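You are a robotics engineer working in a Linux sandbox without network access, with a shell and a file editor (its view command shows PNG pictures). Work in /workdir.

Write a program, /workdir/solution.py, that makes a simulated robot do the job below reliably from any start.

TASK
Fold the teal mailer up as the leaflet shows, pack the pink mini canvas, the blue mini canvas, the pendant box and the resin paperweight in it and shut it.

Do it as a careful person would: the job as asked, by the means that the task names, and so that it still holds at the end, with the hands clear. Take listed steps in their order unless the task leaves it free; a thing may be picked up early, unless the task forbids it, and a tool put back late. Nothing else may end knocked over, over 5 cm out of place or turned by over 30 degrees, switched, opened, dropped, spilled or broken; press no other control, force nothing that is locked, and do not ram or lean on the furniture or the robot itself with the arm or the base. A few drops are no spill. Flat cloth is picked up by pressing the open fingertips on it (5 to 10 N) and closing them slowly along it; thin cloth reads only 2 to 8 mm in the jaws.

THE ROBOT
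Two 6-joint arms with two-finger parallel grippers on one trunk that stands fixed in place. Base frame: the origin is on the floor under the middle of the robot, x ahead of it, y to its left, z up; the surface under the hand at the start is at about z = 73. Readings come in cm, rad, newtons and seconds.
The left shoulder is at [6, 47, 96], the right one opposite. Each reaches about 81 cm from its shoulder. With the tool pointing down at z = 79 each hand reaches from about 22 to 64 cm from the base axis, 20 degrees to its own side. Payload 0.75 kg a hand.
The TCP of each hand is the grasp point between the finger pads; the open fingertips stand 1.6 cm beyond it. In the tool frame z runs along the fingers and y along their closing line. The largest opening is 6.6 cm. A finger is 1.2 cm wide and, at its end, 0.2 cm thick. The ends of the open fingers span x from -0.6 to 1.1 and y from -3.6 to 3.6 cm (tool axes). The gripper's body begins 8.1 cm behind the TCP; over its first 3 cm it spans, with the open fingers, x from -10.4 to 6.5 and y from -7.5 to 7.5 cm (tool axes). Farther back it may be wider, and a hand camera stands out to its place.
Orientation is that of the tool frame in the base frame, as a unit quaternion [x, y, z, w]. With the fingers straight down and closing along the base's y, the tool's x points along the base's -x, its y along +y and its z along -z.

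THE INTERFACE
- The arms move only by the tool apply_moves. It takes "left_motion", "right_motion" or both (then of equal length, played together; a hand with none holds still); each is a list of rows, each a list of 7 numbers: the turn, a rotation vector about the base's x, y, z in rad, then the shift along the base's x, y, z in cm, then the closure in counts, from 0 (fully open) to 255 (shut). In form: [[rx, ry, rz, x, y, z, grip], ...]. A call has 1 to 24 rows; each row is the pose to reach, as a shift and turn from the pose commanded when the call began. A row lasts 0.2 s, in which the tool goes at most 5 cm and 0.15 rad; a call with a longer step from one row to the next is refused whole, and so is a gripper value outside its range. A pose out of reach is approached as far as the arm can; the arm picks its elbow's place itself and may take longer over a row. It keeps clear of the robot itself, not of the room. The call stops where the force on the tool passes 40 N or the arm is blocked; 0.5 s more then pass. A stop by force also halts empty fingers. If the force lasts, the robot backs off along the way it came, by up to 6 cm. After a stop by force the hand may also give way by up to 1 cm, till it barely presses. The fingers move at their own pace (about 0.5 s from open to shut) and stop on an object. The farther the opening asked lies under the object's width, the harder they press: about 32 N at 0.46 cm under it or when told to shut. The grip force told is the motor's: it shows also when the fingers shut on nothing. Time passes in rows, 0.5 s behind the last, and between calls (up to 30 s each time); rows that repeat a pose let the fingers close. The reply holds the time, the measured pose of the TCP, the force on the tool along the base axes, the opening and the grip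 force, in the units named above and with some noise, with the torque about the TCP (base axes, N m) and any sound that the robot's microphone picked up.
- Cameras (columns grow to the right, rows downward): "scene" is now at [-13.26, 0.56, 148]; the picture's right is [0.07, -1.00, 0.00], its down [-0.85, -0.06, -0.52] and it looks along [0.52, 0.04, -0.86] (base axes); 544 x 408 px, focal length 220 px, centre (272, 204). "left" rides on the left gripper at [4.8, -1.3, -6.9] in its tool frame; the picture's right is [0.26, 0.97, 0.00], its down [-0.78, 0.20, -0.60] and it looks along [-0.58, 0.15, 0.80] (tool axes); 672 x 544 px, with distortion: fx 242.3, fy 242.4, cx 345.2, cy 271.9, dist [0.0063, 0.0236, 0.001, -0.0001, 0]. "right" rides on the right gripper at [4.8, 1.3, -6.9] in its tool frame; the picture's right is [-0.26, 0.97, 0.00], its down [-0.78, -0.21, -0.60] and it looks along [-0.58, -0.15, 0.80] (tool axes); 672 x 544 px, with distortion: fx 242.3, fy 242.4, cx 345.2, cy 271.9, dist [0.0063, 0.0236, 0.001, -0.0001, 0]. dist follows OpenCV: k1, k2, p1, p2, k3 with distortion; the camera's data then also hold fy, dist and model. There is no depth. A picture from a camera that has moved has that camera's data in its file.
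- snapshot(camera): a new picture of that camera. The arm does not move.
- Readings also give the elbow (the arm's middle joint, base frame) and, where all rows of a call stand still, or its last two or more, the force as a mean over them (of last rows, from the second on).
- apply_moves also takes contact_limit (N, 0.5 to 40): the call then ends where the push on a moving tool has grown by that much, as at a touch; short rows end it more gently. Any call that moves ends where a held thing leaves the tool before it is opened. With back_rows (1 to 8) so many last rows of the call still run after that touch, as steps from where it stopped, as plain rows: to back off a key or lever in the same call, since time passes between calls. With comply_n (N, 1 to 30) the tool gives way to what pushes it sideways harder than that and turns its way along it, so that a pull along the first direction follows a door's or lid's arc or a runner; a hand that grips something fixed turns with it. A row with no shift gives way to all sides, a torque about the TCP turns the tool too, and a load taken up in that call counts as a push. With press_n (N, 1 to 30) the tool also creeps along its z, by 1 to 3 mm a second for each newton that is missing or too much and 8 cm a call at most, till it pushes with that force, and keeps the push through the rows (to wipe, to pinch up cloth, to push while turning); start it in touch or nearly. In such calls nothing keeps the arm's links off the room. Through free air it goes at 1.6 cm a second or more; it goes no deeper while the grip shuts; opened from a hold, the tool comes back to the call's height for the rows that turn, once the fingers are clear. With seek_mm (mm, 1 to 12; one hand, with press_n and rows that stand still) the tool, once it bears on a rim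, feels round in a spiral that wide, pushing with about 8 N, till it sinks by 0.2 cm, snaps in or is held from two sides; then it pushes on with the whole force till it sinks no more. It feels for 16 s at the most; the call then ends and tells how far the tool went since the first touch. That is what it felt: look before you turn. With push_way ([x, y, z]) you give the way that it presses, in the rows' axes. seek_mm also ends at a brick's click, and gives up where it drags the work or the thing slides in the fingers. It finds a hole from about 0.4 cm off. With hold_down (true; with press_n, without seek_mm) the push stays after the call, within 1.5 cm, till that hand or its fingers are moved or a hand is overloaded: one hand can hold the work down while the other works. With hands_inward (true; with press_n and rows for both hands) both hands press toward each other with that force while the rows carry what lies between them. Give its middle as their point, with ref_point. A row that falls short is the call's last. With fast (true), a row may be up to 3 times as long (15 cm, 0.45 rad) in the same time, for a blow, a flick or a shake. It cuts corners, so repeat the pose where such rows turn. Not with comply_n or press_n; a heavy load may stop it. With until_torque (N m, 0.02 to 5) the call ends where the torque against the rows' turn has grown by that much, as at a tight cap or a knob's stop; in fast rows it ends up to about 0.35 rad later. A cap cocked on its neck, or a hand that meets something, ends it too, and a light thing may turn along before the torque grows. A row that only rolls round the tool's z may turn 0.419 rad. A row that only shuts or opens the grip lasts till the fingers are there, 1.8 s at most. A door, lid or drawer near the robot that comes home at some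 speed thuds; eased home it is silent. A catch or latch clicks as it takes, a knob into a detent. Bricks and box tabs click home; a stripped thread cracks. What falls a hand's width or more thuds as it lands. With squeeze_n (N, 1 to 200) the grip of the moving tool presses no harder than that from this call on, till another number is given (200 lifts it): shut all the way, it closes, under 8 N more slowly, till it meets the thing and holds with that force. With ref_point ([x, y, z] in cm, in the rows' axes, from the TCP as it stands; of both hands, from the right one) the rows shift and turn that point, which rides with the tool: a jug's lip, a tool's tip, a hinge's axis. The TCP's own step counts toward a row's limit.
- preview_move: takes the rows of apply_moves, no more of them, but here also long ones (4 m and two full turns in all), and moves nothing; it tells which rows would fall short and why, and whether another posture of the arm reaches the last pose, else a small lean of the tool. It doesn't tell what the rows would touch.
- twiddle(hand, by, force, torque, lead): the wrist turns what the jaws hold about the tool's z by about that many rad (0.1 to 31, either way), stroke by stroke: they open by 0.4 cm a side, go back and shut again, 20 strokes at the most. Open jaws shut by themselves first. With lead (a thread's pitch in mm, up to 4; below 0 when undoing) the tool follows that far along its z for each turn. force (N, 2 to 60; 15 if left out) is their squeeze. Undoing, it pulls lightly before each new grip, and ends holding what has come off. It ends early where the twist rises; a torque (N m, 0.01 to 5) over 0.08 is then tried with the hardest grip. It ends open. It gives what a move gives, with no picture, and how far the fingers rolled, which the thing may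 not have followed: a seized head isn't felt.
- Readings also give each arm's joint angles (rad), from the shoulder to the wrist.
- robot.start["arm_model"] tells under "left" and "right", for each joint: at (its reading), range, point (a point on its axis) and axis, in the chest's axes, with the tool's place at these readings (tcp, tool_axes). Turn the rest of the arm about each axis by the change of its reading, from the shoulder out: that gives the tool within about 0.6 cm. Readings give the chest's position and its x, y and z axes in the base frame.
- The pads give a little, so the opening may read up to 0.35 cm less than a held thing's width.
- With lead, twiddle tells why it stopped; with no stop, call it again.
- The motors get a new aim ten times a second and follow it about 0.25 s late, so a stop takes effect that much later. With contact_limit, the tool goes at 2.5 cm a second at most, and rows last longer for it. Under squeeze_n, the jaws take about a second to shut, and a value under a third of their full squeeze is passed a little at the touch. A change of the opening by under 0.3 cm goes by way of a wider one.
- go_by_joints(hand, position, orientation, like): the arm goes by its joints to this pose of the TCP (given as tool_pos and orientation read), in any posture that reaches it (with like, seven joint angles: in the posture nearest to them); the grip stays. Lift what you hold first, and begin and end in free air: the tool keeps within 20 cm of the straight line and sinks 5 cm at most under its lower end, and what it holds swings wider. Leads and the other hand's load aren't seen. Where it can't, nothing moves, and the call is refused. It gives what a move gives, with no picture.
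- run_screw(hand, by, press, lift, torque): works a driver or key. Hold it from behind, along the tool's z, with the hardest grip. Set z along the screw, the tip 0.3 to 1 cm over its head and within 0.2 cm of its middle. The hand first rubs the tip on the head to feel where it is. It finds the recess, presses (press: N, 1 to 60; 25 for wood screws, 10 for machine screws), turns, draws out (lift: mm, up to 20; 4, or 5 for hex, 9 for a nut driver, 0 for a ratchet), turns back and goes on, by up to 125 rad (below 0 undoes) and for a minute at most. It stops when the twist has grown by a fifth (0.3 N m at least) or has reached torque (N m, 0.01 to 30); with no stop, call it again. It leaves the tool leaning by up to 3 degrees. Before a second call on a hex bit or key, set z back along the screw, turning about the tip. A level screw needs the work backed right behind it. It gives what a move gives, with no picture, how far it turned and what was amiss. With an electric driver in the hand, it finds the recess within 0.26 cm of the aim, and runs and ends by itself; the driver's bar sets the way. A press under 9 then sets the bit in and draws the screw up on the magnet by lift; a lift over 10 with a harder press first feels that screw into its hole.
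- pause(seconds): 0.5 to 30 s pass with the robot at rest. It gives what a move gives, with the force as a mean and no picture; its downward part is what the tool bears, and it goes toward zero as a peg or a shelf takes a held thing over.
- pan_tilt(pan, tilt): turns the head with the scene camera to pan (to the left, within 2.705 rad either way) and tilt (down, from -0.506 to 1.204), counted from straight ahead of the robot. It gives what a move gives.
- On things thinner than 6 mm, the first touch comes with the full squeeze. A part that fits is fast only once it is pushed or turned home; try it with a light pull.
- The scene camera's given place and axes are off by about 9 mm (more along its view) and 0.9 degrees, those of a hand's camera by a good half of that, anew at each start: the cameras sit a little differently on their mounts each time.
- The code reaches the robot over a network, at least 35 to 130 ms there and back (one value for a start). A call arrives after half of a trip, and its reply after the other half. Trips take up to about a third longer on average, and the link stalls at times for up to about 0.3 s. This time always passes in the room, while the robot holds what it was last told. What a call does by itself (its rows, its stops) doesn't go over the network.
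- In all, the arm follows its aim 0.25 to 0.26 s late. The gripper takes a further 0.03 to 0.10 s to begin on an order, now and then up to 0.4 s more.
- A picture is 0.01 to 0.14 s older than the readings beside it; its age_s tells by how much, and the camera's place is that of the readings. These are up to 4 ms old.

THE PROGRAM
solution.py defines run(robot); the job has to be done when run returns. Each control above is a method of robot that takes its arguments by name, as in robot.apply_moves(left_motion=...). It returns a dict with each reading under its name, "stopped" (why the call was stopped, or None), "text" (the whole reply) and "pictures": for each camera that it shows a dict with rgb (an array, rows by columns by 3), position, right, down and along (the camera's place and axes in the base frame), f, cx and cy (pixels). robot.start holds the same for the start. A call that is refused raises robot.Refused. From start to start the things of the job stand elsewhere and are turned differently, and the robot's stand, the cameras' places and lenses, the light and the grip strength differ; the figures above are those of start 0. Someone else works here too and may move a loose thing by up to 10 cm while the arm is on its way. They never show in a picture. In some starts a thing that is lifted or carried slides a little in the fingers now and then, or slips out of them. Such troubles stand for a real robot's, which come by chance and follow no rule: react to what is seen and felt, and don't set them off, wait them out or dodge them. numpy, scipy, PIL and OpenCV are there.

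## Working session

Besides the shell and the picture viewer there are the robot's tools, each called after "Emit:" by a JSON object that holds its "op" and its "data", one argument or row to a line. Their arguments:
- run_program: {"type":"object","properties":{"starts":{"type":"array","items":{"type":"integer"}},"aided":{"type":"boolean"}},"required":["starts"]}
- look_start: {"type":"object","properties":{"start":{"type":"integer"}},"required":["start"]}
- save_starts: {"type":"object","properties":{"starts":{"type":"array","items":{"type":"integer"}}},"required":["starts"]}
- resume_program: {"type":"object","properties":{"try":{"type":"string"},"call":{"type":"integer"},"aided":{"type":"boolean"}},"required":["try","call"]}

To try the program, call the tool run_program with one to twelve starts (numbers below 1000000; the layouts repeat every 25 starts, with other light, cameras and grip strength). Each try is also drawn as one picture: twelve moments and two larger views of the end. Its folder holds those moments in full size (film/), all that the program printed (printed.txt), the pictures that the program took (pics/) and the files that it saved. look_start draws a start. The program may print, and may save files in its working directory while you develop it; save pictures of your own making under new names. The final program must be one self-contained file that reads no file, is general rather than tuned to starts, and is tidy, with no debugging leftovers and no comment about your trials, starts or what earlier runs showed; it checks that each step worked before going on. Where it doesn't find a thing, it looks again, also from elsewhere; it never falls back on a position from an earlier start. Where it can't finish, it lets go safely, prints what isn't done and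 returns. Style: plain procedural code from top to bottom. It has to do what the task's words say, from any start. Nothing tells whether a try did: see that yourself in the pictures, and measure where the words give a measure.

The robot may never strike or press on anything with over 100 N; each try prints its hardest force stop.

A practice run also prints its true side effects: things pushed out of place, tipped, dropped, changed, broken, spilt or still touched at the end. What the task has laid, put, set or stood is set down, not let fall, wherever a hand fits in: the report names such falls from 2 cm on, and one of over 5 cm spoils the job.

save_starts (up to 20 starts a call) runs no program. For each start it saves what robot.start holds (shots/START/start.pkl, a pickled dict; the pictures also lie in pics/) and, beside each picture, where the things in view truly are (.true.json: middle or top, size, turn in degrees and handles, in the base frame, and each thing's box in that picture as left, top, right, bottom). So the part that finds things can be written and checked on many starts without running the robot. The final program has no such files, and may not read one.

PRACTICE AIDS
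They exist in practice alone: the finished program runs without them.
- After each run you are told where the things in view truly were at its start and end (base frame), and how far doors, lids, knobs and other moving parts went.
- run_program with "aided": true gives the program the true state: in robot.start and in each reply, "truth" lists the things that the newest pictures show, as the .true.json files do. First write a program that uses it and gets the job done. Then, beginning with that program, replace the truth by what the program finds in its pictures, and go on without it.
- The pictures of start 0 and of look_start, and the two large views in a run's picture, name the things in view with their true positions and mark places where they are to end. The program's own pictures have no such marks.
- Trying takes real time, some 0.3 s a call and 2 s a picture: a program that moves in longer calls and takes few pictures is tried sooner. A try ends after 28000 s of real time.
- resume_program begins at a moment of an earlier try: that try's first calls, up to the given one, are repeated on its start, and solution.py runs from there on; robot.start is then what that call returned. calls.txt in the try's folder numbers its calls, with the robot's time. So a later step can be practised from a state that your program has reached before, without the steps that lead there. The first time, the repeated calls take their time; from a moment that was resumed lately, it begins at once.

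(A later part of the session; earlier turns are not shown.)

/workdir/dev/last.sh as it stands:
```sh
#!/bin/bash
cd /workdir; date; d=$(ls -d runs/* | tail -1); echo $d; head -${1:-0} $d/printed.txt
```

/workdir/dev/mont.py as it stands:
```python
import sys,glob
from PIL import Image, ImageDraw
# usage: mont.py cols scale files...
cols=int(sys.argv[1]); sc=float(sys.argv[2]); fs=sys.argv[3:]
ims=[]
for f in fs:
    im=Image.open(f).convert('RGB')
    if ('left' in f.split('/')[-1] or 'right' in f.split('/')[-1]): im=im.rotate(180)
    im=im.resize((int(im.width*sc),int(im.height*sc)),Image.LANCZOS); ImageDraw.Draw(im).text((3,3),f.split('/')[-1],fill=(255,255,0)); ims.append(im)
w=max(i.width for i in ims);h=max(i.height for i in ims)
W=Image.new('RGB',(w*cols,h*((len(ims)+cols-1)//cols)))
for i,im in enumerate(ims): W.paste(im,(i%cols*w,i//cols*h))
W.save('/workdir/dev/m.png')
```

Emit:
{"op": "run_program", "data": {
  "starts": [11],
  "aided": true
}}

```text
start 11: the program ran to its end; ended at 62 s after 45 calls; force stops 1, the hardest at 40 N; side effects: mailer is still touched; picture: runs/008_start11/film.png
truly, at the start (base frame, cm): teal mailer middle [41.8, 14.4, 73.1], turned -1.0 degrees; pink mini canvas middle [46.4, -20.9, 74.9], turned 169.0 degrees; teal mailer inside top [41.8, 14.8, 73.3], turned -1.0 degrees; blue mini canvas middle [38.4, -19.3, 74.9], turned 162.0 degrees; pendant box middle [43.6, -31.5, 75.0], turned 159.0 degrees; resin paperweight middle [35.5, -29.9, 75.0], turned 165.0 degrees; order board middle [41.0, -25.7, 73.5], turned 165.0 degrees; teal mailer left front ear middle [29.6, 5.9, 73.1], turned to -0.0 degrees (shut 90.0, open 0.0); teal mailer front wall middle [41.7, 5.6, 73.1], turned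 to 0.0 degrees (shut 90.0, open 0.0); teal mailer left outer wall middle [29.1, 14.5, 73.1], turned to -0.0 degrees (shut 90.0, open 0.0); teal mailer left wall top middle [25.9, 14.6, 73.1], turned to 0.0 degrees (shut 90.0, open 0.0); teal mailer left inner wall middle [22.7, 14.6, 73.1], turned to 0.0 degrees (shut 90.0, open 0.0); teal mailer right front ear middle [53.8, 5.6, 73.1], turned to -0.0 degrees (shut 90.0, open 0.0); teal mailer left back ear middle [29.8, 23.2, 73.1], turned to 0.0 degrees (shut 90.0, open 0.0); teal mailer back wall middle [41.9, 23.2, 73.1], turned to -0.0 degrees (shut 90.0, open 0.0); teal mailer right outer wall middle [54.6, 14.3, 73.1], turned to -0.0 degrees (shut 90.0, open 0.0)
truly, at the end (base frame, cm): teal mailer middle [43.0, 15.3, 73.1], turned -1.0 degrees; pink mini canvas middle [46.4, -20.9, 74.9], turned 169.0 degrees; teal mailer inside top [43.0, 15.7, 73.3], turned -1.0 degrees; blue mini canvas middle [38.4, -19.3, 74.9], turned 162.0 degrees; pendant box middle [43.6, -31.5, 75.0], turned 159.0 degrees; resin paperweight middle [35.5, -29.9, 75.0], turned 165.0 degrees; teal mailer back wall middle [43.2, 24.1, 73.1], turned to 0.0 degrees (shut 90.0, open 0.0); teal mailer front wall middle [42.8, 6.5, 73.2], turned to -0.0 degrees (shut 90.0, open 0.0); teal mailer left front ear middle [30.7, 6.8, 73.2], turned to 0.0 degrees (shut 90.0, open 0.0); teal mailer left back ear middle [31.1, 24.2, 73.2], turned to 0.2 degrees (shut 90.0, open 0.0); teal mailer right back ear middle [55.3, 23.7, 73.2], turned to 0.2 degrees (shut 90.0, open 0.0); teal mailer left outer wall middle [30.3, 15.5, 73.2], turned to 0.3 degrees (shut 90.0, open 0.0); teal mailer lid middle [43.4, 32.7, 73.2], turned to -0.0 degrees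 (shut 90.0, open 0.0); teal mailer right outer wall middle [55.8, 15.0, 73.2], turned to 0.0 degrees (shut 90.0, open 0.0); teal mailer left wall top middle [27.0, 15.6, 73.2], turned to -0.0 degrees (shut 90.0, open 0.0); teal mailer right wall top middle [59.0, 14.9, 73.2], turned to -0.0 degrees (shut 90.0, open 0.0)
truly, parts that move: teal mailer left front ear turns from 90 (shut) to 0 (open) degrees: -0 at the start, -0 to -0 on the way, 0 at the end; teal mailer front wall turns from 90 (shut) to 0 (open) degrees: 0 at the start, 0 to 1.2 on the way, -0 at the end; teal mailer left outer wall turns from 90 (shut) to 0 (open) degrees: -0 at the start, -0 to 0.4 on the way, 0.3 at the end; teal mailer left wall top turns from 90 (shut) to 0 (open) degrees: 0 at the start, 0 to 0 on the way, -0 at the end; teal mailer left inner wall turns from 90 (shut) to 0 (open) degrees: 0 at the start, 0 to 0 on the way, 0 at the end; teal mailer right front ear turns from 90 (shut) to 0 (open) degrees: -0 at the start, -0 to 0.1 on the way, 0.1 at the end; teal mailer left back ear turns from 90 (shut) to 0 (open) degrees: 0 at the start, 0 to 0.2 on the way, 0.2 at the end; teal mailer back wall turns from 90 (shut) to 0 (open) degrees: -0 at the start, -0 to 0.1 on the way, 0 at the end
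 -5.] w6.6/0 | [41.9, 14.7, 73.1] y-1 t0 
[-4.  -9.8  1.3] nohold r [-3.77 -9.87  1.2 ] F[-3. -6. -5.] w6.6/0 | [41.9, 14.7, 73.1] y-1 t0 
[ -4.  -12.    1.5] back r [ -3.84 -11.88   1.23] F[ 11.  12. -12.] w6.6/0 | [41.9, 14.7, 73.1] y-1 t0 
hold l [0.34 2.71 0.55] F[-12.   8.  19.] w6.6/0 | [42.2, 14.5, 73.1] y0 t0 
[ -4.  -12.8   1. ] pre r [ -4.12 -12.9    1.23] F[-12. -10.   7.] w6.6/0 | [42.3, 14.4, 73.1] y0 t0 
[ -4.  -12.3   0. ] down r [ -3.88 -12.47   0.15] F[-11. -17.  12.] w6.6/0 | [42.3, 14.4, 73.1] y0 t0 
[ -4.  -11.3   0.1] fwd r [ -3.72 -11.63   0.16] F[-10. -12.   9.] w6.6/0 | [42.3, 14.4, 73.1] y0 t0 
[ -4.   -11.15   0.5 ] lift r [ -3.74 -11.56   0.13] F[-2. -7. -6.] w6.6/0 | [42.4, 14.4, 73.1] y0 t0 
[ -4.  -11.    0.9] lift r [ -3.73 -11.54   0.13] F[-1. -8. -7.] w6.6/0 | [42.4, 14.4, 73.1] y0 t0 
[ -4.   -10.85   1.3 ] lift r [ -3.74 -11.55   0.19] F[-1. -7. -9.] w6.6/0 | [42.4, 14.4, 73.1] y0 t0 front=1
[ -4.  -12.3   1. ] back r [ -3.94 -12.24   0.72] F[ 12.  13. -11.] w6.6/0 | [42.4, 14.4, 73.1] y0 t0 front=1
[ -4.   -12.3    0.15] down r [ -3.9  -12.3    0.25] F[ -8. -10.   7.] w6.6/0 | [42.4, 14.4, 73.1] y0 t0 front=1
[ -4.   -10.     0.15] under r [ -3.27 -11.17   0.1 ] F[-2. -2.  2.] w6.5/0 | [42.7, 14.9, 73.1] y1 t0  stopped in row 1 (right hand): the force on the tool passed its limit at 40 N (the readings are from after the stop); the commanded pose is now the me
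[ -4 -10   1] nohold r [ -4.11 -10.28   0.28] F[-3. -4. -7.] w6.6/0 | [42.4, 15.7, 73.1] y-1 t0 
[ -4 -10   2] nohold r [ -4.09 -10.16   1.27] F[ 11.  12. -12.] w6.6/0 | [42.4, 15.7, 73.1] y-1 t0 
[ -4.  -10.    0.3] down r [-4.19 -9.94  0.4 ] F[ -9. -11.  10.] w6.6/0 | [42.4, 15.7, 73.2] y-1 t0 
hold l [0.23 2.87 0.54] F[-17.  11.  25.] w6.6/0 | [42.6, 15.5, 73.1] y-1 t0 
a30 r [-4.06 -9.61  1.15] F[-1. -2. -7.] w6.6/0 | [42.8, 15.4, 73.1] y-1 t0 
rel r [ -4.08 -10.33   0.42] F[2. 4. 5.] w6.6/0 | [42.8, 15.4, 73.1] y-1 t0 
a60 r [-4.05 -8.32  2.6 ] F[-5. -7. -1.] w6.6/0 | [42.9, 15.4, 73.1] y-1 t0 
rel r [ -4.17 -10.46   0.41] F[2. 5. 6.] w6.6/0 | [42.9, 15.3, 73.1] y-1 t0 
a90 r [-4.02 -6.24  3.44] F[-11. -15.   7.] w6.6/0 | [42.9, 15.3, 73.1] y-1 t0 
rel r [ -4.14 -10.48   1.  ] F[2. 4. 2.] w6.6/0 | [42.9, 15.3, 73.1] y-1 t0 
a120 r [-4.1  -4.23  2.89] F[-12. -15.   8.] w6.6/0 | [43.0, 15.3, 73.1] y-1 t0 
rel r [-3.98 -9.97  1.66] F[ 12.  14. -12.] w6.6/0 | [43.0, 15.3, 73.1] y-1 t0 
rel r [ -3.99 -10.03   1.89] F[ 6.  7. -7.] w6.6/0 | [43.0, 15.3, 73.1] y-1 t0
```

```bash
cd /workdir; dev/last.sh 16; d=$(ls -d runs/* | tail -1); python3 dev/mont.py 3 0.7 $(ls $d/pics/*.png | grep -v -e 000_ -e scene | tail -3)
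```

```text
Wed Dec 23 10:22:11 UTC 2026
runs/008_start11
calib left 254 285 [ 0.1  -1.48  0.88] [ 0.33 -0.27  0.24]
calib right 312 327 [ 1.14 -0.3   0.66] [-0.48  0.   -0.26]
[ -4.  -12.8   1.5] pre r [ -4.15 -12.82   1.44] F[-10. -11.   7.] w6.6/0 | [41.8, 14.4, 73.1] y-1 t0 
[ -4.  -12.8   1. ] pre r [ -3.97 -12.8    0.88] F[-11. -11.   7.] w6.6/0 | [41.8, 14.4, 73.1] y-1 t0 
calib right 257 295 [ 0.81 -0.16  1.21] [-0.61  0.2  -0.3 ]
[ -4.  -12.3   0. ] down r [ -3.8  -12.45   0.13] F[-10. -13.   9.] w6.6/0 | [41.8, 14.4, 73.1] y-1 t0 
[ -4.  -11.3   0.1] fwd r [ -3.72 -11.51   0.15] F[-10. -12.   8.] w6.6/0 | [41.8, 14.4, 73.1] y-1 t0 
[ -4.  -10.8   0.5] nohold r [ -3.68 -10.72   0.69] F[-6. -6. -1.] w6.6/0 | [41.9, 14.7, 73.1] y-1 t0 
[ -4.  -10.3   0.9] nohold r [ -3.79 -10.32   0.89] F[-3. -3. -5.] w6.6/0 | [41.9, 14.7, 73.1] y-1 t0 
[-4.  -9.8  1.3] nohold r [-3.77 -9.87  1.2 ] F[-3. -6. -5.] w6.6/0 | [41.9, 14.7, 73.1] y-1 t0 
[ -4.  -12.    1.5] back r [ -3.84 -11.88   1.23] F[ 11.  12. -12.] w6.6/0 | [41.9, 14.7, 73.1] y-1 t0 
hold l [0.34 2.71 0.55] F[-12.   8.  19.] w6.6/0 | [42.2, 14.5, 73.1] y0 t0 
[ -4.  -12.8   1. ] pre r [ -4.12 -12.9    1.23] F[-12. -10.   7.] w6.6/0 | [42.3, 14.4, 73.1] y0 t0 
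[ -4.  -12.3   0. ] down r [ -3.88 -12.47   0.15] F[-11. -17.  12.] w6.6/0 | [42.3, 14.4, 73.1] y0 t0 
[ -4.  -11.3   0.1] fwd r [ -3.72 -11.63   0.16] F[-10. -12.   9.] w6.6/0 | [42.3, 14.4, 73.1] y0 t0 
[ -4.   -11.15   0.5 ] lift r [ -3.74 -11.56   0.13] F[-2. -7. -6.] w6.6/0 | [42.4, 14.4, 73.1] y0 t0 
```

View /workdir/dev/m.png

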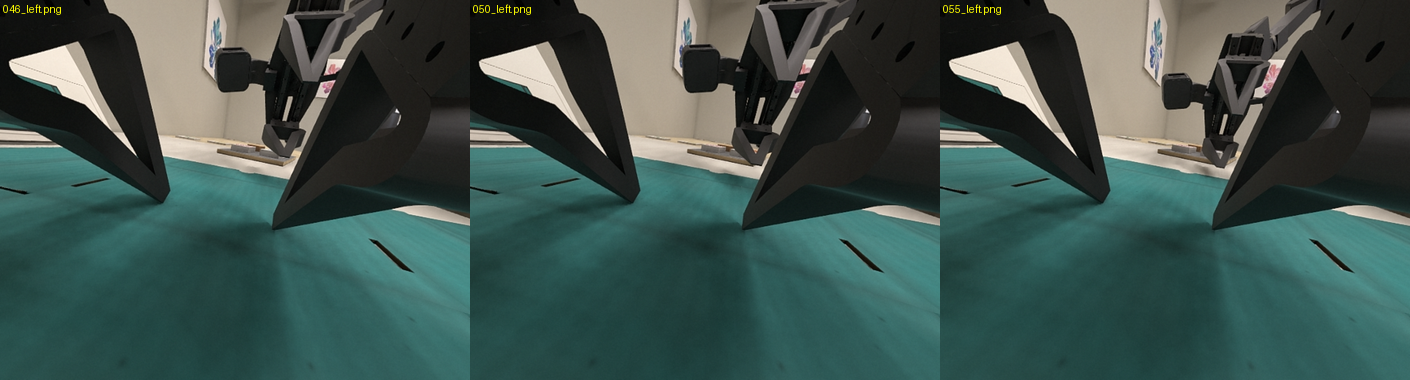

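```bash
cd /workdir; ls; ls dev; cat dev/mk.sh; cat dev/p_head.py dev/p_model.py
```

```text
__pycache__
dev
pics
runs
shots
solution.py
start0
all.png
dbg.py
e1.py
e2.py
e3.py
e4.py
e5.py
f1.py
last.sh
m.png
mk.sh
mont.py
p_arm.py
p_finger.py
p_head.py
p_model.py
p_move.py
parts.py
post.pkl
r1.py
r2.py
summ.py
t1.py
t2.py
t3.py
t4.py
t5.py
top.py
u.py
v.py
x0.py
#!/bin/bash
cd /workdir/dev; cat p_head.py p_model.py p_finger.py p_arm.py p_move.py dbg.py "$@" > ../solution.py; python3 -m py_compile ../solution.py; date
import cv2
import numpy as np
from scipy.spatial.transform import Rotation as Rot

HANDS = ('left', 'right')
UP = np.array([0.0, 0.0, 1.0])
S = {}


# ---------------------------------------------------------------- the mailer's shape
# Mailer frame: origin under the middle of the floor panel, x along the long side, y toward the lid.
CARD = 0.28
TABLE = 73.0


def mirrored(half):
    return half + [(-x, y) for x, y in reversed(half)]


def make_panels():
    """name -> (parent, point on the crease, axis of the fold, outline in the flat blank)"""
    panels = {
        'floor': (None, None, None, mirrored([(9.82, -5.9), (9.82, 5.9)])),
        'front': ('floor', (0, -5.9), (-1, 0), mirrored([(0.4, -10.62), (0.9, -11.05), (1.08, -11.62), (9.5, -11.62), (9.5, -5.9)])),
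        'back': ('floor', (0, 5.9), (1, 0), mirrored([(9.5, 5.9), (9.5, 11.7)])),
        'lid': ('back', (0, 11.7), (1, 0), mirrored([(8.67, 11.7), (8.67, 23.15)])),
        'tuck': ('lid', (0, 23.15), (1, 0), mirrored([(8.2, 23.15), (8.2, 26.1), (7.95, 27.05), (7.25, 27.85), (6.1, 28.25)])),
    }
    ear = [(9.5, 6.15), (14.5, 6.15), (14.88, 6.53), (14.88, 9.8), (12.45, 11.18), (9.5, 11.4)]
    for s, side in ((-1, 'L'), (1, 'R')):
        for name, parent, x0, outline in (
                ('fear', 'front', 9.5, [(x, -y) for x, y in ear]),
                ('bear', 'back', 9.5, ear),
                ('outer', 'floor', 9.82, [(9.82, -5.9), (15.64, -5.9), (15.64, 5.9), (9.82, 5.9)]),
                ('top', 'outer' + side, 15.64, [(15.64, -5.58), (16.32, -5.58), (16.32, 5.58), (15.64, 5.58)]),
                ('inner', 'top' + side, 16.32, [(16.32, -5.55), (21.75, -5.35), (21.75, 5.35), (16.32, 5.55)]),
                ('wing', 'lid', 8.67, [(8.67, 11.85), (9.8, 12.12), (11.0, 12.9), (12.2, 14.35), (13.55, 16.8), (13.55, 20.7), (8.67, 22.42)])):
            panels[name + side] = (parent, (s * x0, 0), (0, -s), [(s * x, y) for x, y in outline])
    return panels


PANELS = make_panels()
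NAMES = list(PANELS)
SLOTS = [[(sx * x, sy * y) for x, y in ((8.89, 1.86), (9.35, 1.86), (9.35, 4.29), (8.89, 4.29))] for sx in (-1, 1) for sy in (-1, 1)]


def make_chart():
    """A raster of the flat blank (20 cells a cm) that holds each panel's number, and points along all panel edges."""
    chart = np.full((900, 960), -1, np.int8)
    rim = []
    for k, name in enumerate(NAMES):
        for hole, outline in enumerate([PANELS[name][3]] + (SLOTS if name == 'floor' else [])):
            poly = np.array(outline, float)
            cv2.fillPoly(chart, [np.round((poly + (24, 14)) * 320).astype(np.int32)], -1 if hole else k, shift=4)
            ahead = np.roll(poly, -1, 0)
            turn = np.sign(np.sum(poly[:, 0] * ahead[:, 1] - poly[:, 1] * ahead[:, 0])) * (-1 if hole else 1)
            for a, b in zip(poly, ahead):
                length = np.linalg.norm(b - a)
                along = (b - a) / length
                count = int(length / 0.4)
                rim += [(k, *(a + (b - a) * (i + 0.5) / count), *along, turn) for i in range(count)]
    return chart, np.array(rim)


CHART, RIM = make_chart()


def fold(angles):
    """Each panel's turn and shift in the mailer frame, for crease angles in degrees."""
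    turns, shifts = {'floor': np.eye(3)}, {'floor': np.array([0, 0, CARD / 2])}
    for name in NAMES[1:]:
        parent, point, axis, _ = PANELS[name]
        turn = cv2.Rodrigues(np.array([*axis, 0.0]) * np.radians(angles.get(name, 0.0)))[0]
        point = np.array([*point, 0.0])
        turns[name] = turns[parent] @ turn
        shifts[name] = shifts[parent] + turns[parent] @ (point - turn @ point)
    return np.array([turns[n] for n in NAMES]), np.array([shifts[n] for n in NAMES])


def on_panel(angles, name, x, y, up=0.0):
    """Where the blank's point (x, y) lies in the mailer frame."""
    turns, shifts = fold(angles)
    k = NAMES.index(name)
    return turns[k] @ [x, y, up] + shifts[k]


def cast(shape, eye, rays):
    """The panel that each ray meets first (-1 for none)."""
    first, nearest = np.full(len(rays), -1), np.full(len(rays), np.inf)
    for k, (turn, shift) in enumerate(zip(*shape)):
        o, d = (eye - shift) @ turn, rays @ turn
        t = (np.sign(o[2]) * CARD / 2 - o[2]) / np.where(np.abs(d[:, 2]) < 1e-9, 1e-9, d[:, 2])
        col = np.clip((o[0] + t * d[:, 0] + 24) * 20 + 0.5, 0, 959).astype(int)
        row = np.clip((o[1] + t * d[:, 1] + 14) * 20 + 0.5, 0, 899).astype(int)
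        hit = (CHART[row, col] == k) & (t > 0) & (t < nearest)
        first[hit], nearest[hit] = k, t[hit]
    return first


# ---------------------------------------------------------------- cameras
# A pose is a 4 x 4 matrix; a camera's columns are the picture's right, its down, its view and its place.
def pose(turn, place):
    T = np.eye(4)
    T[:3, :3], T[:3, 3] = turn, place
    return T


def nudge(v):
    return pose(cv2.Rodrigues(np.array(v[:3], float))[0], v[3:6])


def camera_of(pic):
    u, _, vt = np.linalg.svd(np.array([pic['right'], pic['down'], pic['along']], float).T)
    return pose(u @ vt, pic['position'])


def distort(pic, x, y):
    k1, k2, p1, p2, k3 = pic.get('dist', (0, 0, 0, 0, 0))
    r = np.minimum(x * x + y * y, 6.0)
    g = 1 + r * (k1 + r * (k2 + r * k3))
    return x * g + 2 * p1 * x * y + p2 * (r + 2 * x * x), y * g + p1 * (r + 2 * y * y) + 2 * p2 * x * y


def project(pic, cam, points):
    c = (np.asarray(points, float) - cam[:3, 3]) @ cam[:3, :3]
    z = np.maximum(c[..., 2], 1e-2)
    x, y = distort(pic, c[..., 0] / z, c[..., 1] / z)
    return np.stack([pic['f'] * x + pic['cx'], pic.get('fy', pic['f']) * y + pic['cy']], -1)


def rays_of(pic, cam, pixels):
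    x0, y0 = (pixels[:, 0] - pic['cx']) / pic['f'], (pixels[:, 1] - pic['cy']) / pic.get('fy', pic['f'])
    x0, y0 = np.clip(x0, -2.2, 2.2), np.clip(y0, -2.2, 2.2)
    x, y = x0, y0
    for _ in range(12):
        xd, yd = distort(pic, x, y)
        x, y = x + 0.55 * (x0 - xd), y + 0.55 * (y0 - yd)
    return np.c_[x, y, np.ones_like(x)] @ cam[:3, :3].T


def sample(image, pixels):
    pixels = np.clip(pixels, -1e4, 1e4).astype(np.float32)
    return cv2.remap(image, pixels[..., 0], pixels[..., 1], cv2.INTER_LINEAR, borderMode=cv2.BORDER_REPLICATE)


def in_picture(pic, pixels, margin):
    h, w = pic['rgb'].shape[:2]
    return (pixels[..., 0] > margin) & (pixels[..., 0] < w - 1 - margin) & (pixels[..., 1] > margin) & (pixels[..., 1] < h - 1 - margin)


def channels(pic):
    """Adds to a picture how teal and how bright each pixel is, with the table's colour taken as white."""
    if 'teal' not in pic:
        rgb = cv2.GaussianBlur(pic['rgb'].astype(np.float32), (0, 0), 0.7)
        flat = rgb[::4, ::4].reshape(-1, 3)
        pale = flat[flat.min(1) > 0.6 * flat.max(1)]
        pale = pale[pale.sum(1) >= np.percentile(pale.sum(1), 75)] if len(pale) > 50 else flat
        pic['white'] = rgb / np.maximum(np.median(pale, 0), 60).astype(np.float32)
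        pic['teal'] = (pic['white'][..., 1] + pic['white'][..., 2]) / 2 - pic['white'][..., 0]
        pic['light'] = pic['white'].mean(2)
        pic['is_teal'] = (pic['teal'] > 0.05) & (pic['teal'] > 0.35 * pic['light'])
    return pic


# ---------------------------------------------------------------- fitting the mailer to a picture
def rim_points(shape, eye, rim):
    """Points on the panels' edges, on the face that the eye sees, and the edges' directions."""
    k = rim[:, 0].astype(int)
    turns, shifts = shape[0][k], shape[1][k]
    face = np.sign(np.einsum('ij,ij->i', eye - shifts, turns[:, :, 2]))
    points = np.einsum('ijk,ik->ij', turns, np.c_[rim[:, 1:3], face * CARD / 2]) + shifts
    return points, np.einsum('ijk,ik->ij', turns[:, :, :2], rim[:, 3:5]), face


def outline_in(pic, cam, angles):
    """The edge points that lie on the mailer's outline in this picture, with their pixels and outward normals."""
    shape = fold(angles)
    points, along, face = rim_points(shape, cam[:3, 3], RIM)
    uv = project(pic, cam, points)
    step = project(pic, cam, points + 0.05 * along) - uv
    scale = np.linalg.norm(step, axis=1) + 1e-9
    normal = np.c_[-step[:, 1], step[:, 0]] / scale[:, None] * (face * RIM[:, 5])[:, None]
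    keep = in_picture(pic, uv, 6) & ((points - cam[:3, 3]) @ cam[:3, 2] > 1) & (scale > 0.03)
    for off, want in ((-1.5, RIM[:, 0]), (2.0, -1), (4.0, -1)):
        keep &= cast(shape, cam[:3, 3], rays_of(pic, cam, uv + off * normal)) == want
    return RIM[keep], uv[keep], normal[keep]


def find_edges(pic, uv, normal, reach):
    """Along each normal, the nearest step from teal to something pale. Gives its offset and whether there is one."""
    offs = np.arange(-reach - 7, reach + 8.0)
    line = uv[:, None] + offs[None, :, None] * normal[:, None]
    teal, light = sample(pic['teal'], line), sample(pic['light'], line)
    inside = sample(pic['is_teal'].astype(np.float32), line) > 0.5
    drop = np.zeros_like(teal)
    drop[:, 1:-1] = teal[:, :-2] - teal[:, 2:]
    mid = np.arange(7, len(offs) - 7)
    pale = np.max([light[:, mid + i] - np.maximum(teal[:, mid + i], 0) for i in (2, 4, 7)], 0)
    good = ((drop[:, mid] >= drop[:, mid - 1]) & (drop[:, mid] > drop[:, mid + 1]) & (drop[:, mid] > 0.2 * teal[:, mid - 3])
            & inside[:, mid - 3] & (teal[:, mid + 3] < 0.45 * teal[:, mid - 3]) & (pale > 0.33) & in_picture(pic, line[:, mid], 3))
    best = mid[np.argmin(np.where(good, np.abs(offs[mid]), 1e3), 1)]
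    rows = np.arange(len(uv))
    a, b, c = (drop[rows, best + i] for i in (-1, 0, 1))
    return offs[best] + np.clip(0.5 * (a - c) / np.minimum(a - 2 * b + c, -1e-6), -0.5, 0.5), good.any(1)


def fit_view(pic, cam, angles, loose, slack, reaches=(24, 14, 8, 5, 3, 3)):
    """Moves the camera (given in the mailer frame) and the loose creases till the outline matches the picture.
    loose: crease -> doubt in degrees; slack: 6 doubts of the mailer's pose, in rad and cm.
    Gives the camera, the angles and how many outline points matched, of how many."""
    channels(pic)
    free = list(loose)
    doubt = np.r_[slack, [loose[n] for n in free]]

    def state(v):
        w = v * doubt
        return nudge(w) @ cam, {**angles, **{n: angles.get(n, 0.0) + d for n, d in zip(free, w[6:])}}

    v, matched, total = np.zeros(len(doubt)), 0, 0
    for reach in reaches:
        rim, uv, normal = outline_in(pic, *state(v))
        if len(rim) < 8:
            return cam, angles, 0, len(rim)
        off, found = find_edges(pic, uv, normal, reach)
        total = len(rim)
        rim, goal, normal = rim[found], (uv + off[:, None] * normal)[found], normal[found]
        if len(rim) < 8:
            return cam, angles, 0, total

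        def miss(u):
            c, a = state(u)
            return np.sum((project(pic, c, rim_points(fold(a), c[:3, 3], rim)[0]) - goal) * normal, 1)

        for _ in range(3):
            e = miss(v)
            J = np.array([(miss(v + 1e-3 * d) - e) / 1e-3 for d in np.eye(len(v))]).T
            width = max(0.7, reach / 4)
            w = 0.3 / width ** 2 / (1 + (e / width) ** 2)
            v = v - np.linalg.solve(J.T @ (J * w[:, None]) + np.eye(len(v)), J.T @ (w * e) + v)
        matched = int(np.sum(np.abs(miss(v)) < 1.3))
    return (*state(v), matched, total)
```

```bash
cd /workdir; cat dev/p_finger.py dev/p_arm.py dev/p_move.py dev/dbg.py dev/e5.py
```

```text
# ---------------------------------------------------------------- where the hand camera sits on the hand
# Two straight edges of a shut finger in the tool frame (a point at the tip, and the slopes dx/dz and dy/dz) and the tip's own edge.
FINGER = [0.844, 0.195, 1.64, -0.208, -0.416, -0.127, -0.007, 0.35, -0.095]


def finger_edges(opening, shape=FINGER):
    """Short pieces (start, end) along the fingers' outlines, each with a point inside the finger."""
    x1, y1, z1, dx1, dy1, x0, y0, dx0, dy0 = shape
    pieces = []
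    for s in (-1, 1):
        def at(x, y, z):
            return [x, s * (opening / 2 + y), z]
        for d in np.linspace(0.35, 4.0, 16):
            inside = at(0.25, 0.1 * d, z1 - d)
            pieces.append([at(x1 - dx1 * e, y1 - dy1 * e, z1 - e) for e in (d, d + 0.1)] + [inside])
            pieces.append([at(x0 - dx0 * e, y0 - dy0 * e, z1 - e) for e in (d, d + 0.1)] + [inside])
        for f in np.linspace(0.25, 0.7, 8):
            pieces.append([at(x0 + (x1 - x0) * e, 0.0, z1) for e in (f, f + 0.05)] + [at(0.25, 0.2, z1 - 1)])
    return np.array(pieces)


def finger_steps(pic, mount, pieces, reach):
    """Where the dark fingers end along the normals of the pieces: pixels, normals, and whether it is clear there."""
    a, b, inside = project(pic, mount, pieces).transpose(1, 0, 2)
    normal = (b - a)[:, ::-1] * (1, -1) / np.linalg.norm(b - a, axis=1)[:, None]
    normal *= np.sign(np.sum(normal * (a - inside), 1))[:, None]
    offs = np.arange(-reach - 3, reach + 4.0)
    top = sample(channels(pic)['white'].max(2), a[:, None] + offs[None, :, None] * normal[:, None])
    mid = np.arange(3, len(offs) - 3)
    rise = np.zeros_like(top)
    rise[:, 1:-1] = top[:, 2:] - top[:, :-2]
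    good = ((rise[:, mid] >= rise[:, mid - 1]) & (rise[:, mid] > rise[:, mid + 1]) & (top[:, mid - 3] < 0.33)
            & (top[:, mid + 3] > 1.7 * top[:, mid - 3]) & (top[:, mid + 3] > 0.33) & (rise[:, mid] > 0.06))
    best = mid[np.argmin(np.where(good, np.abs(offs[mid]), 1e3), 1)]
    p, q, r = (rise[np.arange(len(a)), best + i] for i in (-1, 0, 1))
    off = offs[best] + np.clip(0.5 * (p - r) / np.minimum(p - 2 * q + r, -1e-6), -0.5, 0.5)
    return a + off[:, None] * normal, normal, good.any(1)


def fit_mount(pic, mount, opening):
    """The camera's true pose in the tool frame, from the open fingers' outlines; and the share of them that matched."""
    pieces = finger_edges(opening)
    doubt = np.array([0.01, 0.01, 0.01, 0.4, 0.4, 0.4])
    v = np.zeros(6)
    for reach in (45, 30, 20, 12, 6, 4, 3):
        goal, normal, found = finger_steps(pic, mount @ nudge(v * doubt), pieces, reach)

        def miss(u):
            return np.sum((project(pic, mount @ nudge(u * doubt), pieces[:, 0]) - goal) * normal, 1)[found]

        for _ in range(4):
            e = miss(v)
            J = np.array([(miss(v + 1e-3 * d) - e) / 1e-3 for d in np.eye(6)]).T
            width = max(0.6, reach / 4)
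            w = 0.5 / width ** 2 / (1 + (e / width) ** 2)
            v = v - np.linalg.solve(J.T @ (J * w[:, None]) + np.eye(6), J.T @ (w * e) + v)
    return mount @ nudge(v * doubt), np.sum(np.abs(miss(v)) < 1.2) / len(pieces)


def nominal_mount(hand):
    s = 1 if hand == 'left' else -1
    along, right = np.array([-0.577, 0.153 * s, 0.802]), np.array([0.256 * s, 0.967, 0.0])
    return camera_of({'right': right, 'down': np.cross(along, right), 'along': along, 'position': [4.8, -1.28 * s, -6.93]})
# ---------------------------------------------------------------- the arm's geometry
JOINTS = [0, 1, 3, 4, 5, 6]


def arm_chain(model, chest):
    """Joint readings, points, axes and limits, and the tool's pose at these readings, in the base frame."""
    u, _, vt = np.linalg.svd(np.array(model['tool_axes'], float).T)
    axes = np.array(model['axis'], float)[JOINTS]
    return {'at': np.array(model['at'])[JOINTS], 'points': np.array(model['point'])[JOINTS] + chest,
            'axes': axes / np.linalg.norm(axes, axis=1)[:, None], 'range': np.array(model['range'])[JOINTS],
            'tool': pose(u @ vt, np.array(model['tcp']) + chest)}


def forward(chain, q):
    """The tool's pose at the joint angles q, and the joints' axes and points."""
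    T, axes, points = np.eye(4), [], []
    for axis, point, angle in zip(chain['axes'], chain['points'], q - chain['at']):
        axes.append(T[:3, :3] @ axis)
        points.append(T[:3, :3] @ point + T[:3, 3])
        turn = cv2.Rodrigues(axis * angle)[0]
        T = T @ pose(turn, point - turn @ point)
    return T @ chain['tool'], np.array(axes), np.array(points)


def jacobian(T, axes, points):
    return np.r_[axes.T, np.cross(axes, T[:3, 3] - points).T]


def gap(goal, T):
    """The turn and the shift that take T to the goal."""
    return np.r_[Rot.from_matrix(goal[:3, :3] @ T[:3, :3].T).as_rotvec(), goal[:3, 3] - T[:3, 3]]


def inverse(chain, goal, q):
    """Joint angles near q for a pose, and by how many cm they miss it."""
    weight = np.array([20, 20, 20, 1, 1, 1.0])
    for _ in range(40):
        T, axes, points = forward(chain, q)
        e, J = gap(goal, T) * weight, jacobian(T, axes, points) * weight[:, None]
        if np.linalg.norm(e) < 2e-3:
            break
        dq = np.linalg.solve(J.T @ J + 0.3 * np.eye(6), J.T @ e)
        q = np.clip(q + dq / max(1, np.abs(dq).max() / 0.3), chain['range'][:, 0], chain['range'][:, 1])
    return q, np.linalg.norm(e)
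# ---------------------------------------------------------------- moving the hands
def unit(v):
    return np.array(v, float) / np.linalg.norm(v)


def turn_about(axis, degrees):
    return cv2.Rodrigues(unit(axis) * np.radians(degrees))[0]


def frame(along, closing):
    """A tool orientation with the fingers along one direction, closing as nearly as can be along another."""
    z = unit(along)
    y = unit(closing - z * (np.array(closing) @ z))
    return np.c_[np.cross(y, z), y, z]


def counts(opening):
    return int(np.clip(round(255 * (1 - opening / 6.6)), 0, 255))


def note(reply):
    if 'left_tool_pos' in reply:
        S['now'] = reply
    return reply


def read_pose(hand):
    return pose(Rot.from_quat(S['now'][hand + '_orientation']).as_matrix(), S['now'][hand + '_tool_pos'])


def true_pose(hand):
    """The reading, corrected by what the hand's camera has shown."""
    T = read_pose(hand)
    return pose(T[:3, :3] @ S['twist'][hand], T[:3, 3] + S['shift'][hand])


def joints(hand):
    return np.array(S['now'][hand + '_joint angles'])[JOINTS]


def as_read(hand, T):
    """What the readings say when the tool truly is at T."""
    return pose(T[:3, :3] @ S['twist'][hand].T, T[:3, 3] - S['shift'][hand])


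def between(T, goal, step, turn):
    g = gap(goal, T)
    n = int(max(np.linalg.norm(g[3:]) / step, np.linalg.norm(g[:3]) / turn)) + 1
    return [pose(cv2.Rodrigues(g[:3] * i / n)[0] @ T[:3, :3], T[:3, 3] + g[3:] * i / n) for i in range(1, n + 1)]


def rebase(hand):
    """Takes the hand's present miss as an error to be made up, not as a load."""
    S['aim'][hand] = inverse(S['chain'][hand], read_pose(hand), joints(hand))[0]


def commands_through(hand, way, step, turn):
    """The poses to command, a row apart, for a way of (pose, grip) points. Each joint is led by its dead band."""
    chain, q, lead, band = S['chain'][hand], S['aim'][hand], S['lead'][hand], S['band'][hand]
    T = forward(chain, q)[0]
    last = forward(chain, q + lead)[0]
    out = [(last, S['grip'][hand])]
    for goal, grip in way:
        S['grip'][hand] = S['grip'][hand] if grip is None else grip
        for T in between(T, as_read(hand, goal), step, turn):
            ahead = inverse(chain, T, q)[0]
            q, lead = ahead, np.clip(lead + 12 * (ahead - q), -band, band)
            out += [(C, S['grip'][hand]) for C in between(out[-1][0], forward(chain, q + lead)[0], 4.8, 0.145)]
    S['aim'][hand], S['lead'][hand] = q, lead
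    return out


def play(ways, step=3.5, turn=0.125, touching=False, **options):
    """Takes one or both hands through their ways. A hand that is touching keeps its aim, so it presses but does not wind up."""
    plans = {hand: commands_through(hand, way, step, turn) for hand, way in ways.items()}
    count = max(len(plan) for plan in plans.values())
    plans = {hand: plan + plan[-1:] * (count - len(plan)) for hand, plan in plans.items()}
    for i in range(0, count - 1, 24):
        motions = {hand + '_motion': [[*map(float, gap(C, plan[i][0])), grip] for C, grip in plan[i + 1:i + 25]] for hand, plan in plans.items()}
        reply = note(S['robot'].apply_moves(**motions, **options))
        if reply['stopped']:
            break
    for hand in plans:
        if reply['stopped']:
            S['lead'][hand] = np.zeros(6)
        if reply['stopped'] or not touching:
            rebase(hand)
    return not reply['stopped']


def move(hand, *goals, grip=None, **options):
    return play({hand: [(goal, grip) for goal in goals]}, **options)


def aim_of(hand):
    T = forward(S['chain'][hand], S['aim'][hand])[0]
    return pose(T[:3, :3] @ S['twist'][hand], T[:3, 3] + S['shift'][hand])


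def settle(hand, goal, near=0.2, tries=2):
    """Corrects the hand's pose in free air till it is near the goal."""
    for _ in range(tries):
        g = gap(goal, true_pose(hand))
        if np.linalg.norm(g[3:]) < near and np.linalg.norm(g[:3]) < 0.12 * near:
            break
        move(hand, goal)
    return np.linalg.norm(gap(goal, true_pose(hand))[3:])


def shifted(T, by):
    return pose(T[:3, :3], T[:3, 3] + by)


def tip_of(finger=0, opening=6.6):
    """A fingertip in the tool frame: finger is -1 or 1 for one of them, 0 for the middle between them."""
    return np.array([0.36, finger * opening / 2, 1.64])


def at(point, turn, tip):
    """The tool's pose that puts the tip at a point, both point and turn being given in the mailer frame."""
    return S['mailer'] @ pose(turn, np.array(point, float) - turn @ tip)


def where(hand, tip):
    """The tip's place in the mailer frame."""
    return (np.linalg.inv(S['mailer']) @ true_pose(hand) @ [*tip, 1])[:3]


def snapshot(camera):
    return note(S['robot'].snapshot(camera=camera))['pictures'][camera]


def flat_pose(x, y, yaw):
    return pose(turn_about(UP, yaw), [x, y, TABLE])


def yaw_of(T):
    return np.degrees(np.arctan2(T[1, 0], T[0, 0]))


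def begin(robot):
    S.update(robot=robot, now=robot.start, grip={h: 0 for h in HANDS}, twist={h: np.eye(3) for h in HANDS},
             shift={h: np.zeros(3) for h in HANDS}, angles={}, mount={})
    S['chain'] = {h: arm_chain(robot.start['arm_model'][h], np.array(robot.start['chest position'])) for h in HANDS}
    S.update(aim={}, lead={h: np.zeros(6) for h in HANDS}, band={h: np.radians([0.15, 1.15, 0.4, 0.2, 0.35, 0.15]) for h in HANDS})
    for hand in HANDS:
        rebase(hand)
        S['mount'][hand] = fit_mount(robot.start['pictures'][hand], nominal_mount(hand), robot.start[hand + '_grip_width'])[0]


import pickle
np.set_printoptions(precision=2,suppress=True,linewidth=200)
TR={}
_note=note
def note(r):
    for e in r.get('truth',[]): TR[e['name']]=e
    if 'truth' in r: S['truth']=r['truth']
    return _note(r)
SHORT={'front wall':'front','back wall':'back','lid':'lid','tuck flap':'tuck'}
for _s,_S in (('left','L'),('right','R')):
    for _a,_b in (('front ear','fear'),('back ear','bear'),('outer wall','outer'),('wall top','top'),('inner wall','inner'),('lid wing','wing')): SHORT[_s+' '+_a]=_b+_S
def tangles(cur=True):
    return {SHORT[e['name'][12:]]:e['now'] for e in (S.get('truth',[]) if cur else TR.values()) if 'now' in e}
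def angs():
    m=TR.get('teal mailer'); s='' if m is None else f"{m['centre']} y{m['yaw']:.0f} t{m['tilt']} "
    return s+' '.join(f"{n}={a:.0f}" for n,a in sorted(tangles().items()) if abs(a)>=0.5)
def extra(r):
    return [l[:150] for l in r['text'].split('\n') if not any(l.startswith(k) for k in ('t:','left_','right_','chest','head','left joints','right joints','stops so'))]
def show(tag,h,tip=None):
    r=S['now']; tip=tip_of() if tip is None else tip
    print(f"{tag} {h[0]} {where(h,tip)} F{np.array(r[h+'_ft_force']).round(0)} w{r[h+'_grip_width']:.1f}/{r[h+'_grip_force']:.0f} | {angs()}",*extra(r))
def true_mailer():
    m=TR['teal mailer']; S['mailer']=flat_pose(*m['centre'][:2],m['yaw'])
def calib(h,wide=True):
    """hand errors from a picture, with the mailer's true pose"""
    pic=snapshot(h); true_mailer(); S['angles'].update(tangles()); M=S['mailer']
    c,a,n,tot=fit_view(pic,np.linalg.inv(M)@true_pose(h)@S['mount'][h],S['angles'],{},[.07,.07,.07,2.5,2.5,1.5] if wide else [.02,.02,.02,.7,.7,.5],(40,30,20,12,8,5,3,3) if wide else (16,8,5,3,3))
    T=M@c@np.linalg.inv(S['mount'][h]); R=read_pose(h)
    if n>40: S['twist'][h]=R[:3,:3].T@T[:3,:3]; S['shift'][h]=T[:3,3]-R[:3,3]
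    print('calib',h,n,tot,np.degrees(Rot.from_matrix(S['twist'][h]).as_rotvec()),S['shift'][h])
def sd(a): return np.sin(np.radians(a))
def cd(a): return np.cos(np.radians(a))
def run(robot):
    begin(robot); note(robot.start); true_mailer()
    RL=frame([0,-sd(35),-cd(35)],[1,0,0]); RR=frame([0,cd(32),-sd(32)],[0,0,1]); B=tip_of(-1); C=tip_of()
    move('left',at([0,14,14],RL,C)); calib('left')
    move('right',at([-4,-14,8],RR,B)); calib('right')
    def R(p,tag,Rm=RR,**k):
        move('right',at(p,Rm,B),**k); print(np.array(p),end=' '); show(tag,'right',B)
    R([-4,-12.8,1.5],'pre'); R([-4,-12.8,1.0],'pre'); calib('right',False)
    R([-4,-12.3,0.0],'down',touching=True)
    R([-4,-11.3,0.1],'fwd',touching=True)
    for i in range(1,4): R([-4,-11.3+0.5*i,0.1+0.4*i],'nohold',touching=True,step=0.3)
    R([-4,-12,1.5],'back'); true_mailer()
    g=at([0,3,1.3],RL,C); move('left',g); settle('left',g); move('left',at([0,3,-0.5],RL,C),touching=True); show('hold','left'); true_mailer()
    R([-4,-12.8,1.0],'pre'); R([-4,-12.3,0.0],'down',touching=True); R([-4,-11.3,0.1],'fwd',touching=True)
    for i in range(1,4): R([-4,-11.3+0.15*i,0.1+0.4*i],'lift',touching=True,step=0.3)
    R([-4,-12.3,1.0],'back',touching=True); R([-4,-12.3,0.15],'down',touching=True); R([-4,-10,0.15],'under',touching=True)
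    move('left',at([0,3,3],RL,C))
    for z in (1,2): R([-4,-10,z],'nohold',touching=True,step=0.5)
    R([-4,-10,0.3],'down',touching=True,step=0.5); true_mailer()
    g=at([0,3,1.3],RL,C); move('left',g); settle('left',g); move('left',at([0,3,-0.5],RL,C),touching=True); show('hold','left'); true_mailer()
    R2=frame([0,cd(32),-sd(32)],[1,0,0]); 
    arc=lambda a,r=4.0:[-4,-5.9-r*cd(a)-0.15*sd(a),r*sd(a)]
    for lo,top in ((15,30),(30,60),(45,90),(60,120)):
        move('right',*[at(arc(a),RR,B) for a in range(lo,top+1,15)],step=0.7,touching=True); show(f'a{top}','right',B)
        snapshot('left')
        move('right',*[at(arc(a),RR,B) for a in range(top,lo-1,-15)][:5],at(arc(max(lo-30,5),4.5),RR,B),step=0.7,touching=True); show('rel','right',B)
    note(robot.pause(seconds=10)); show('rel','right',B); snapshot('left')
```

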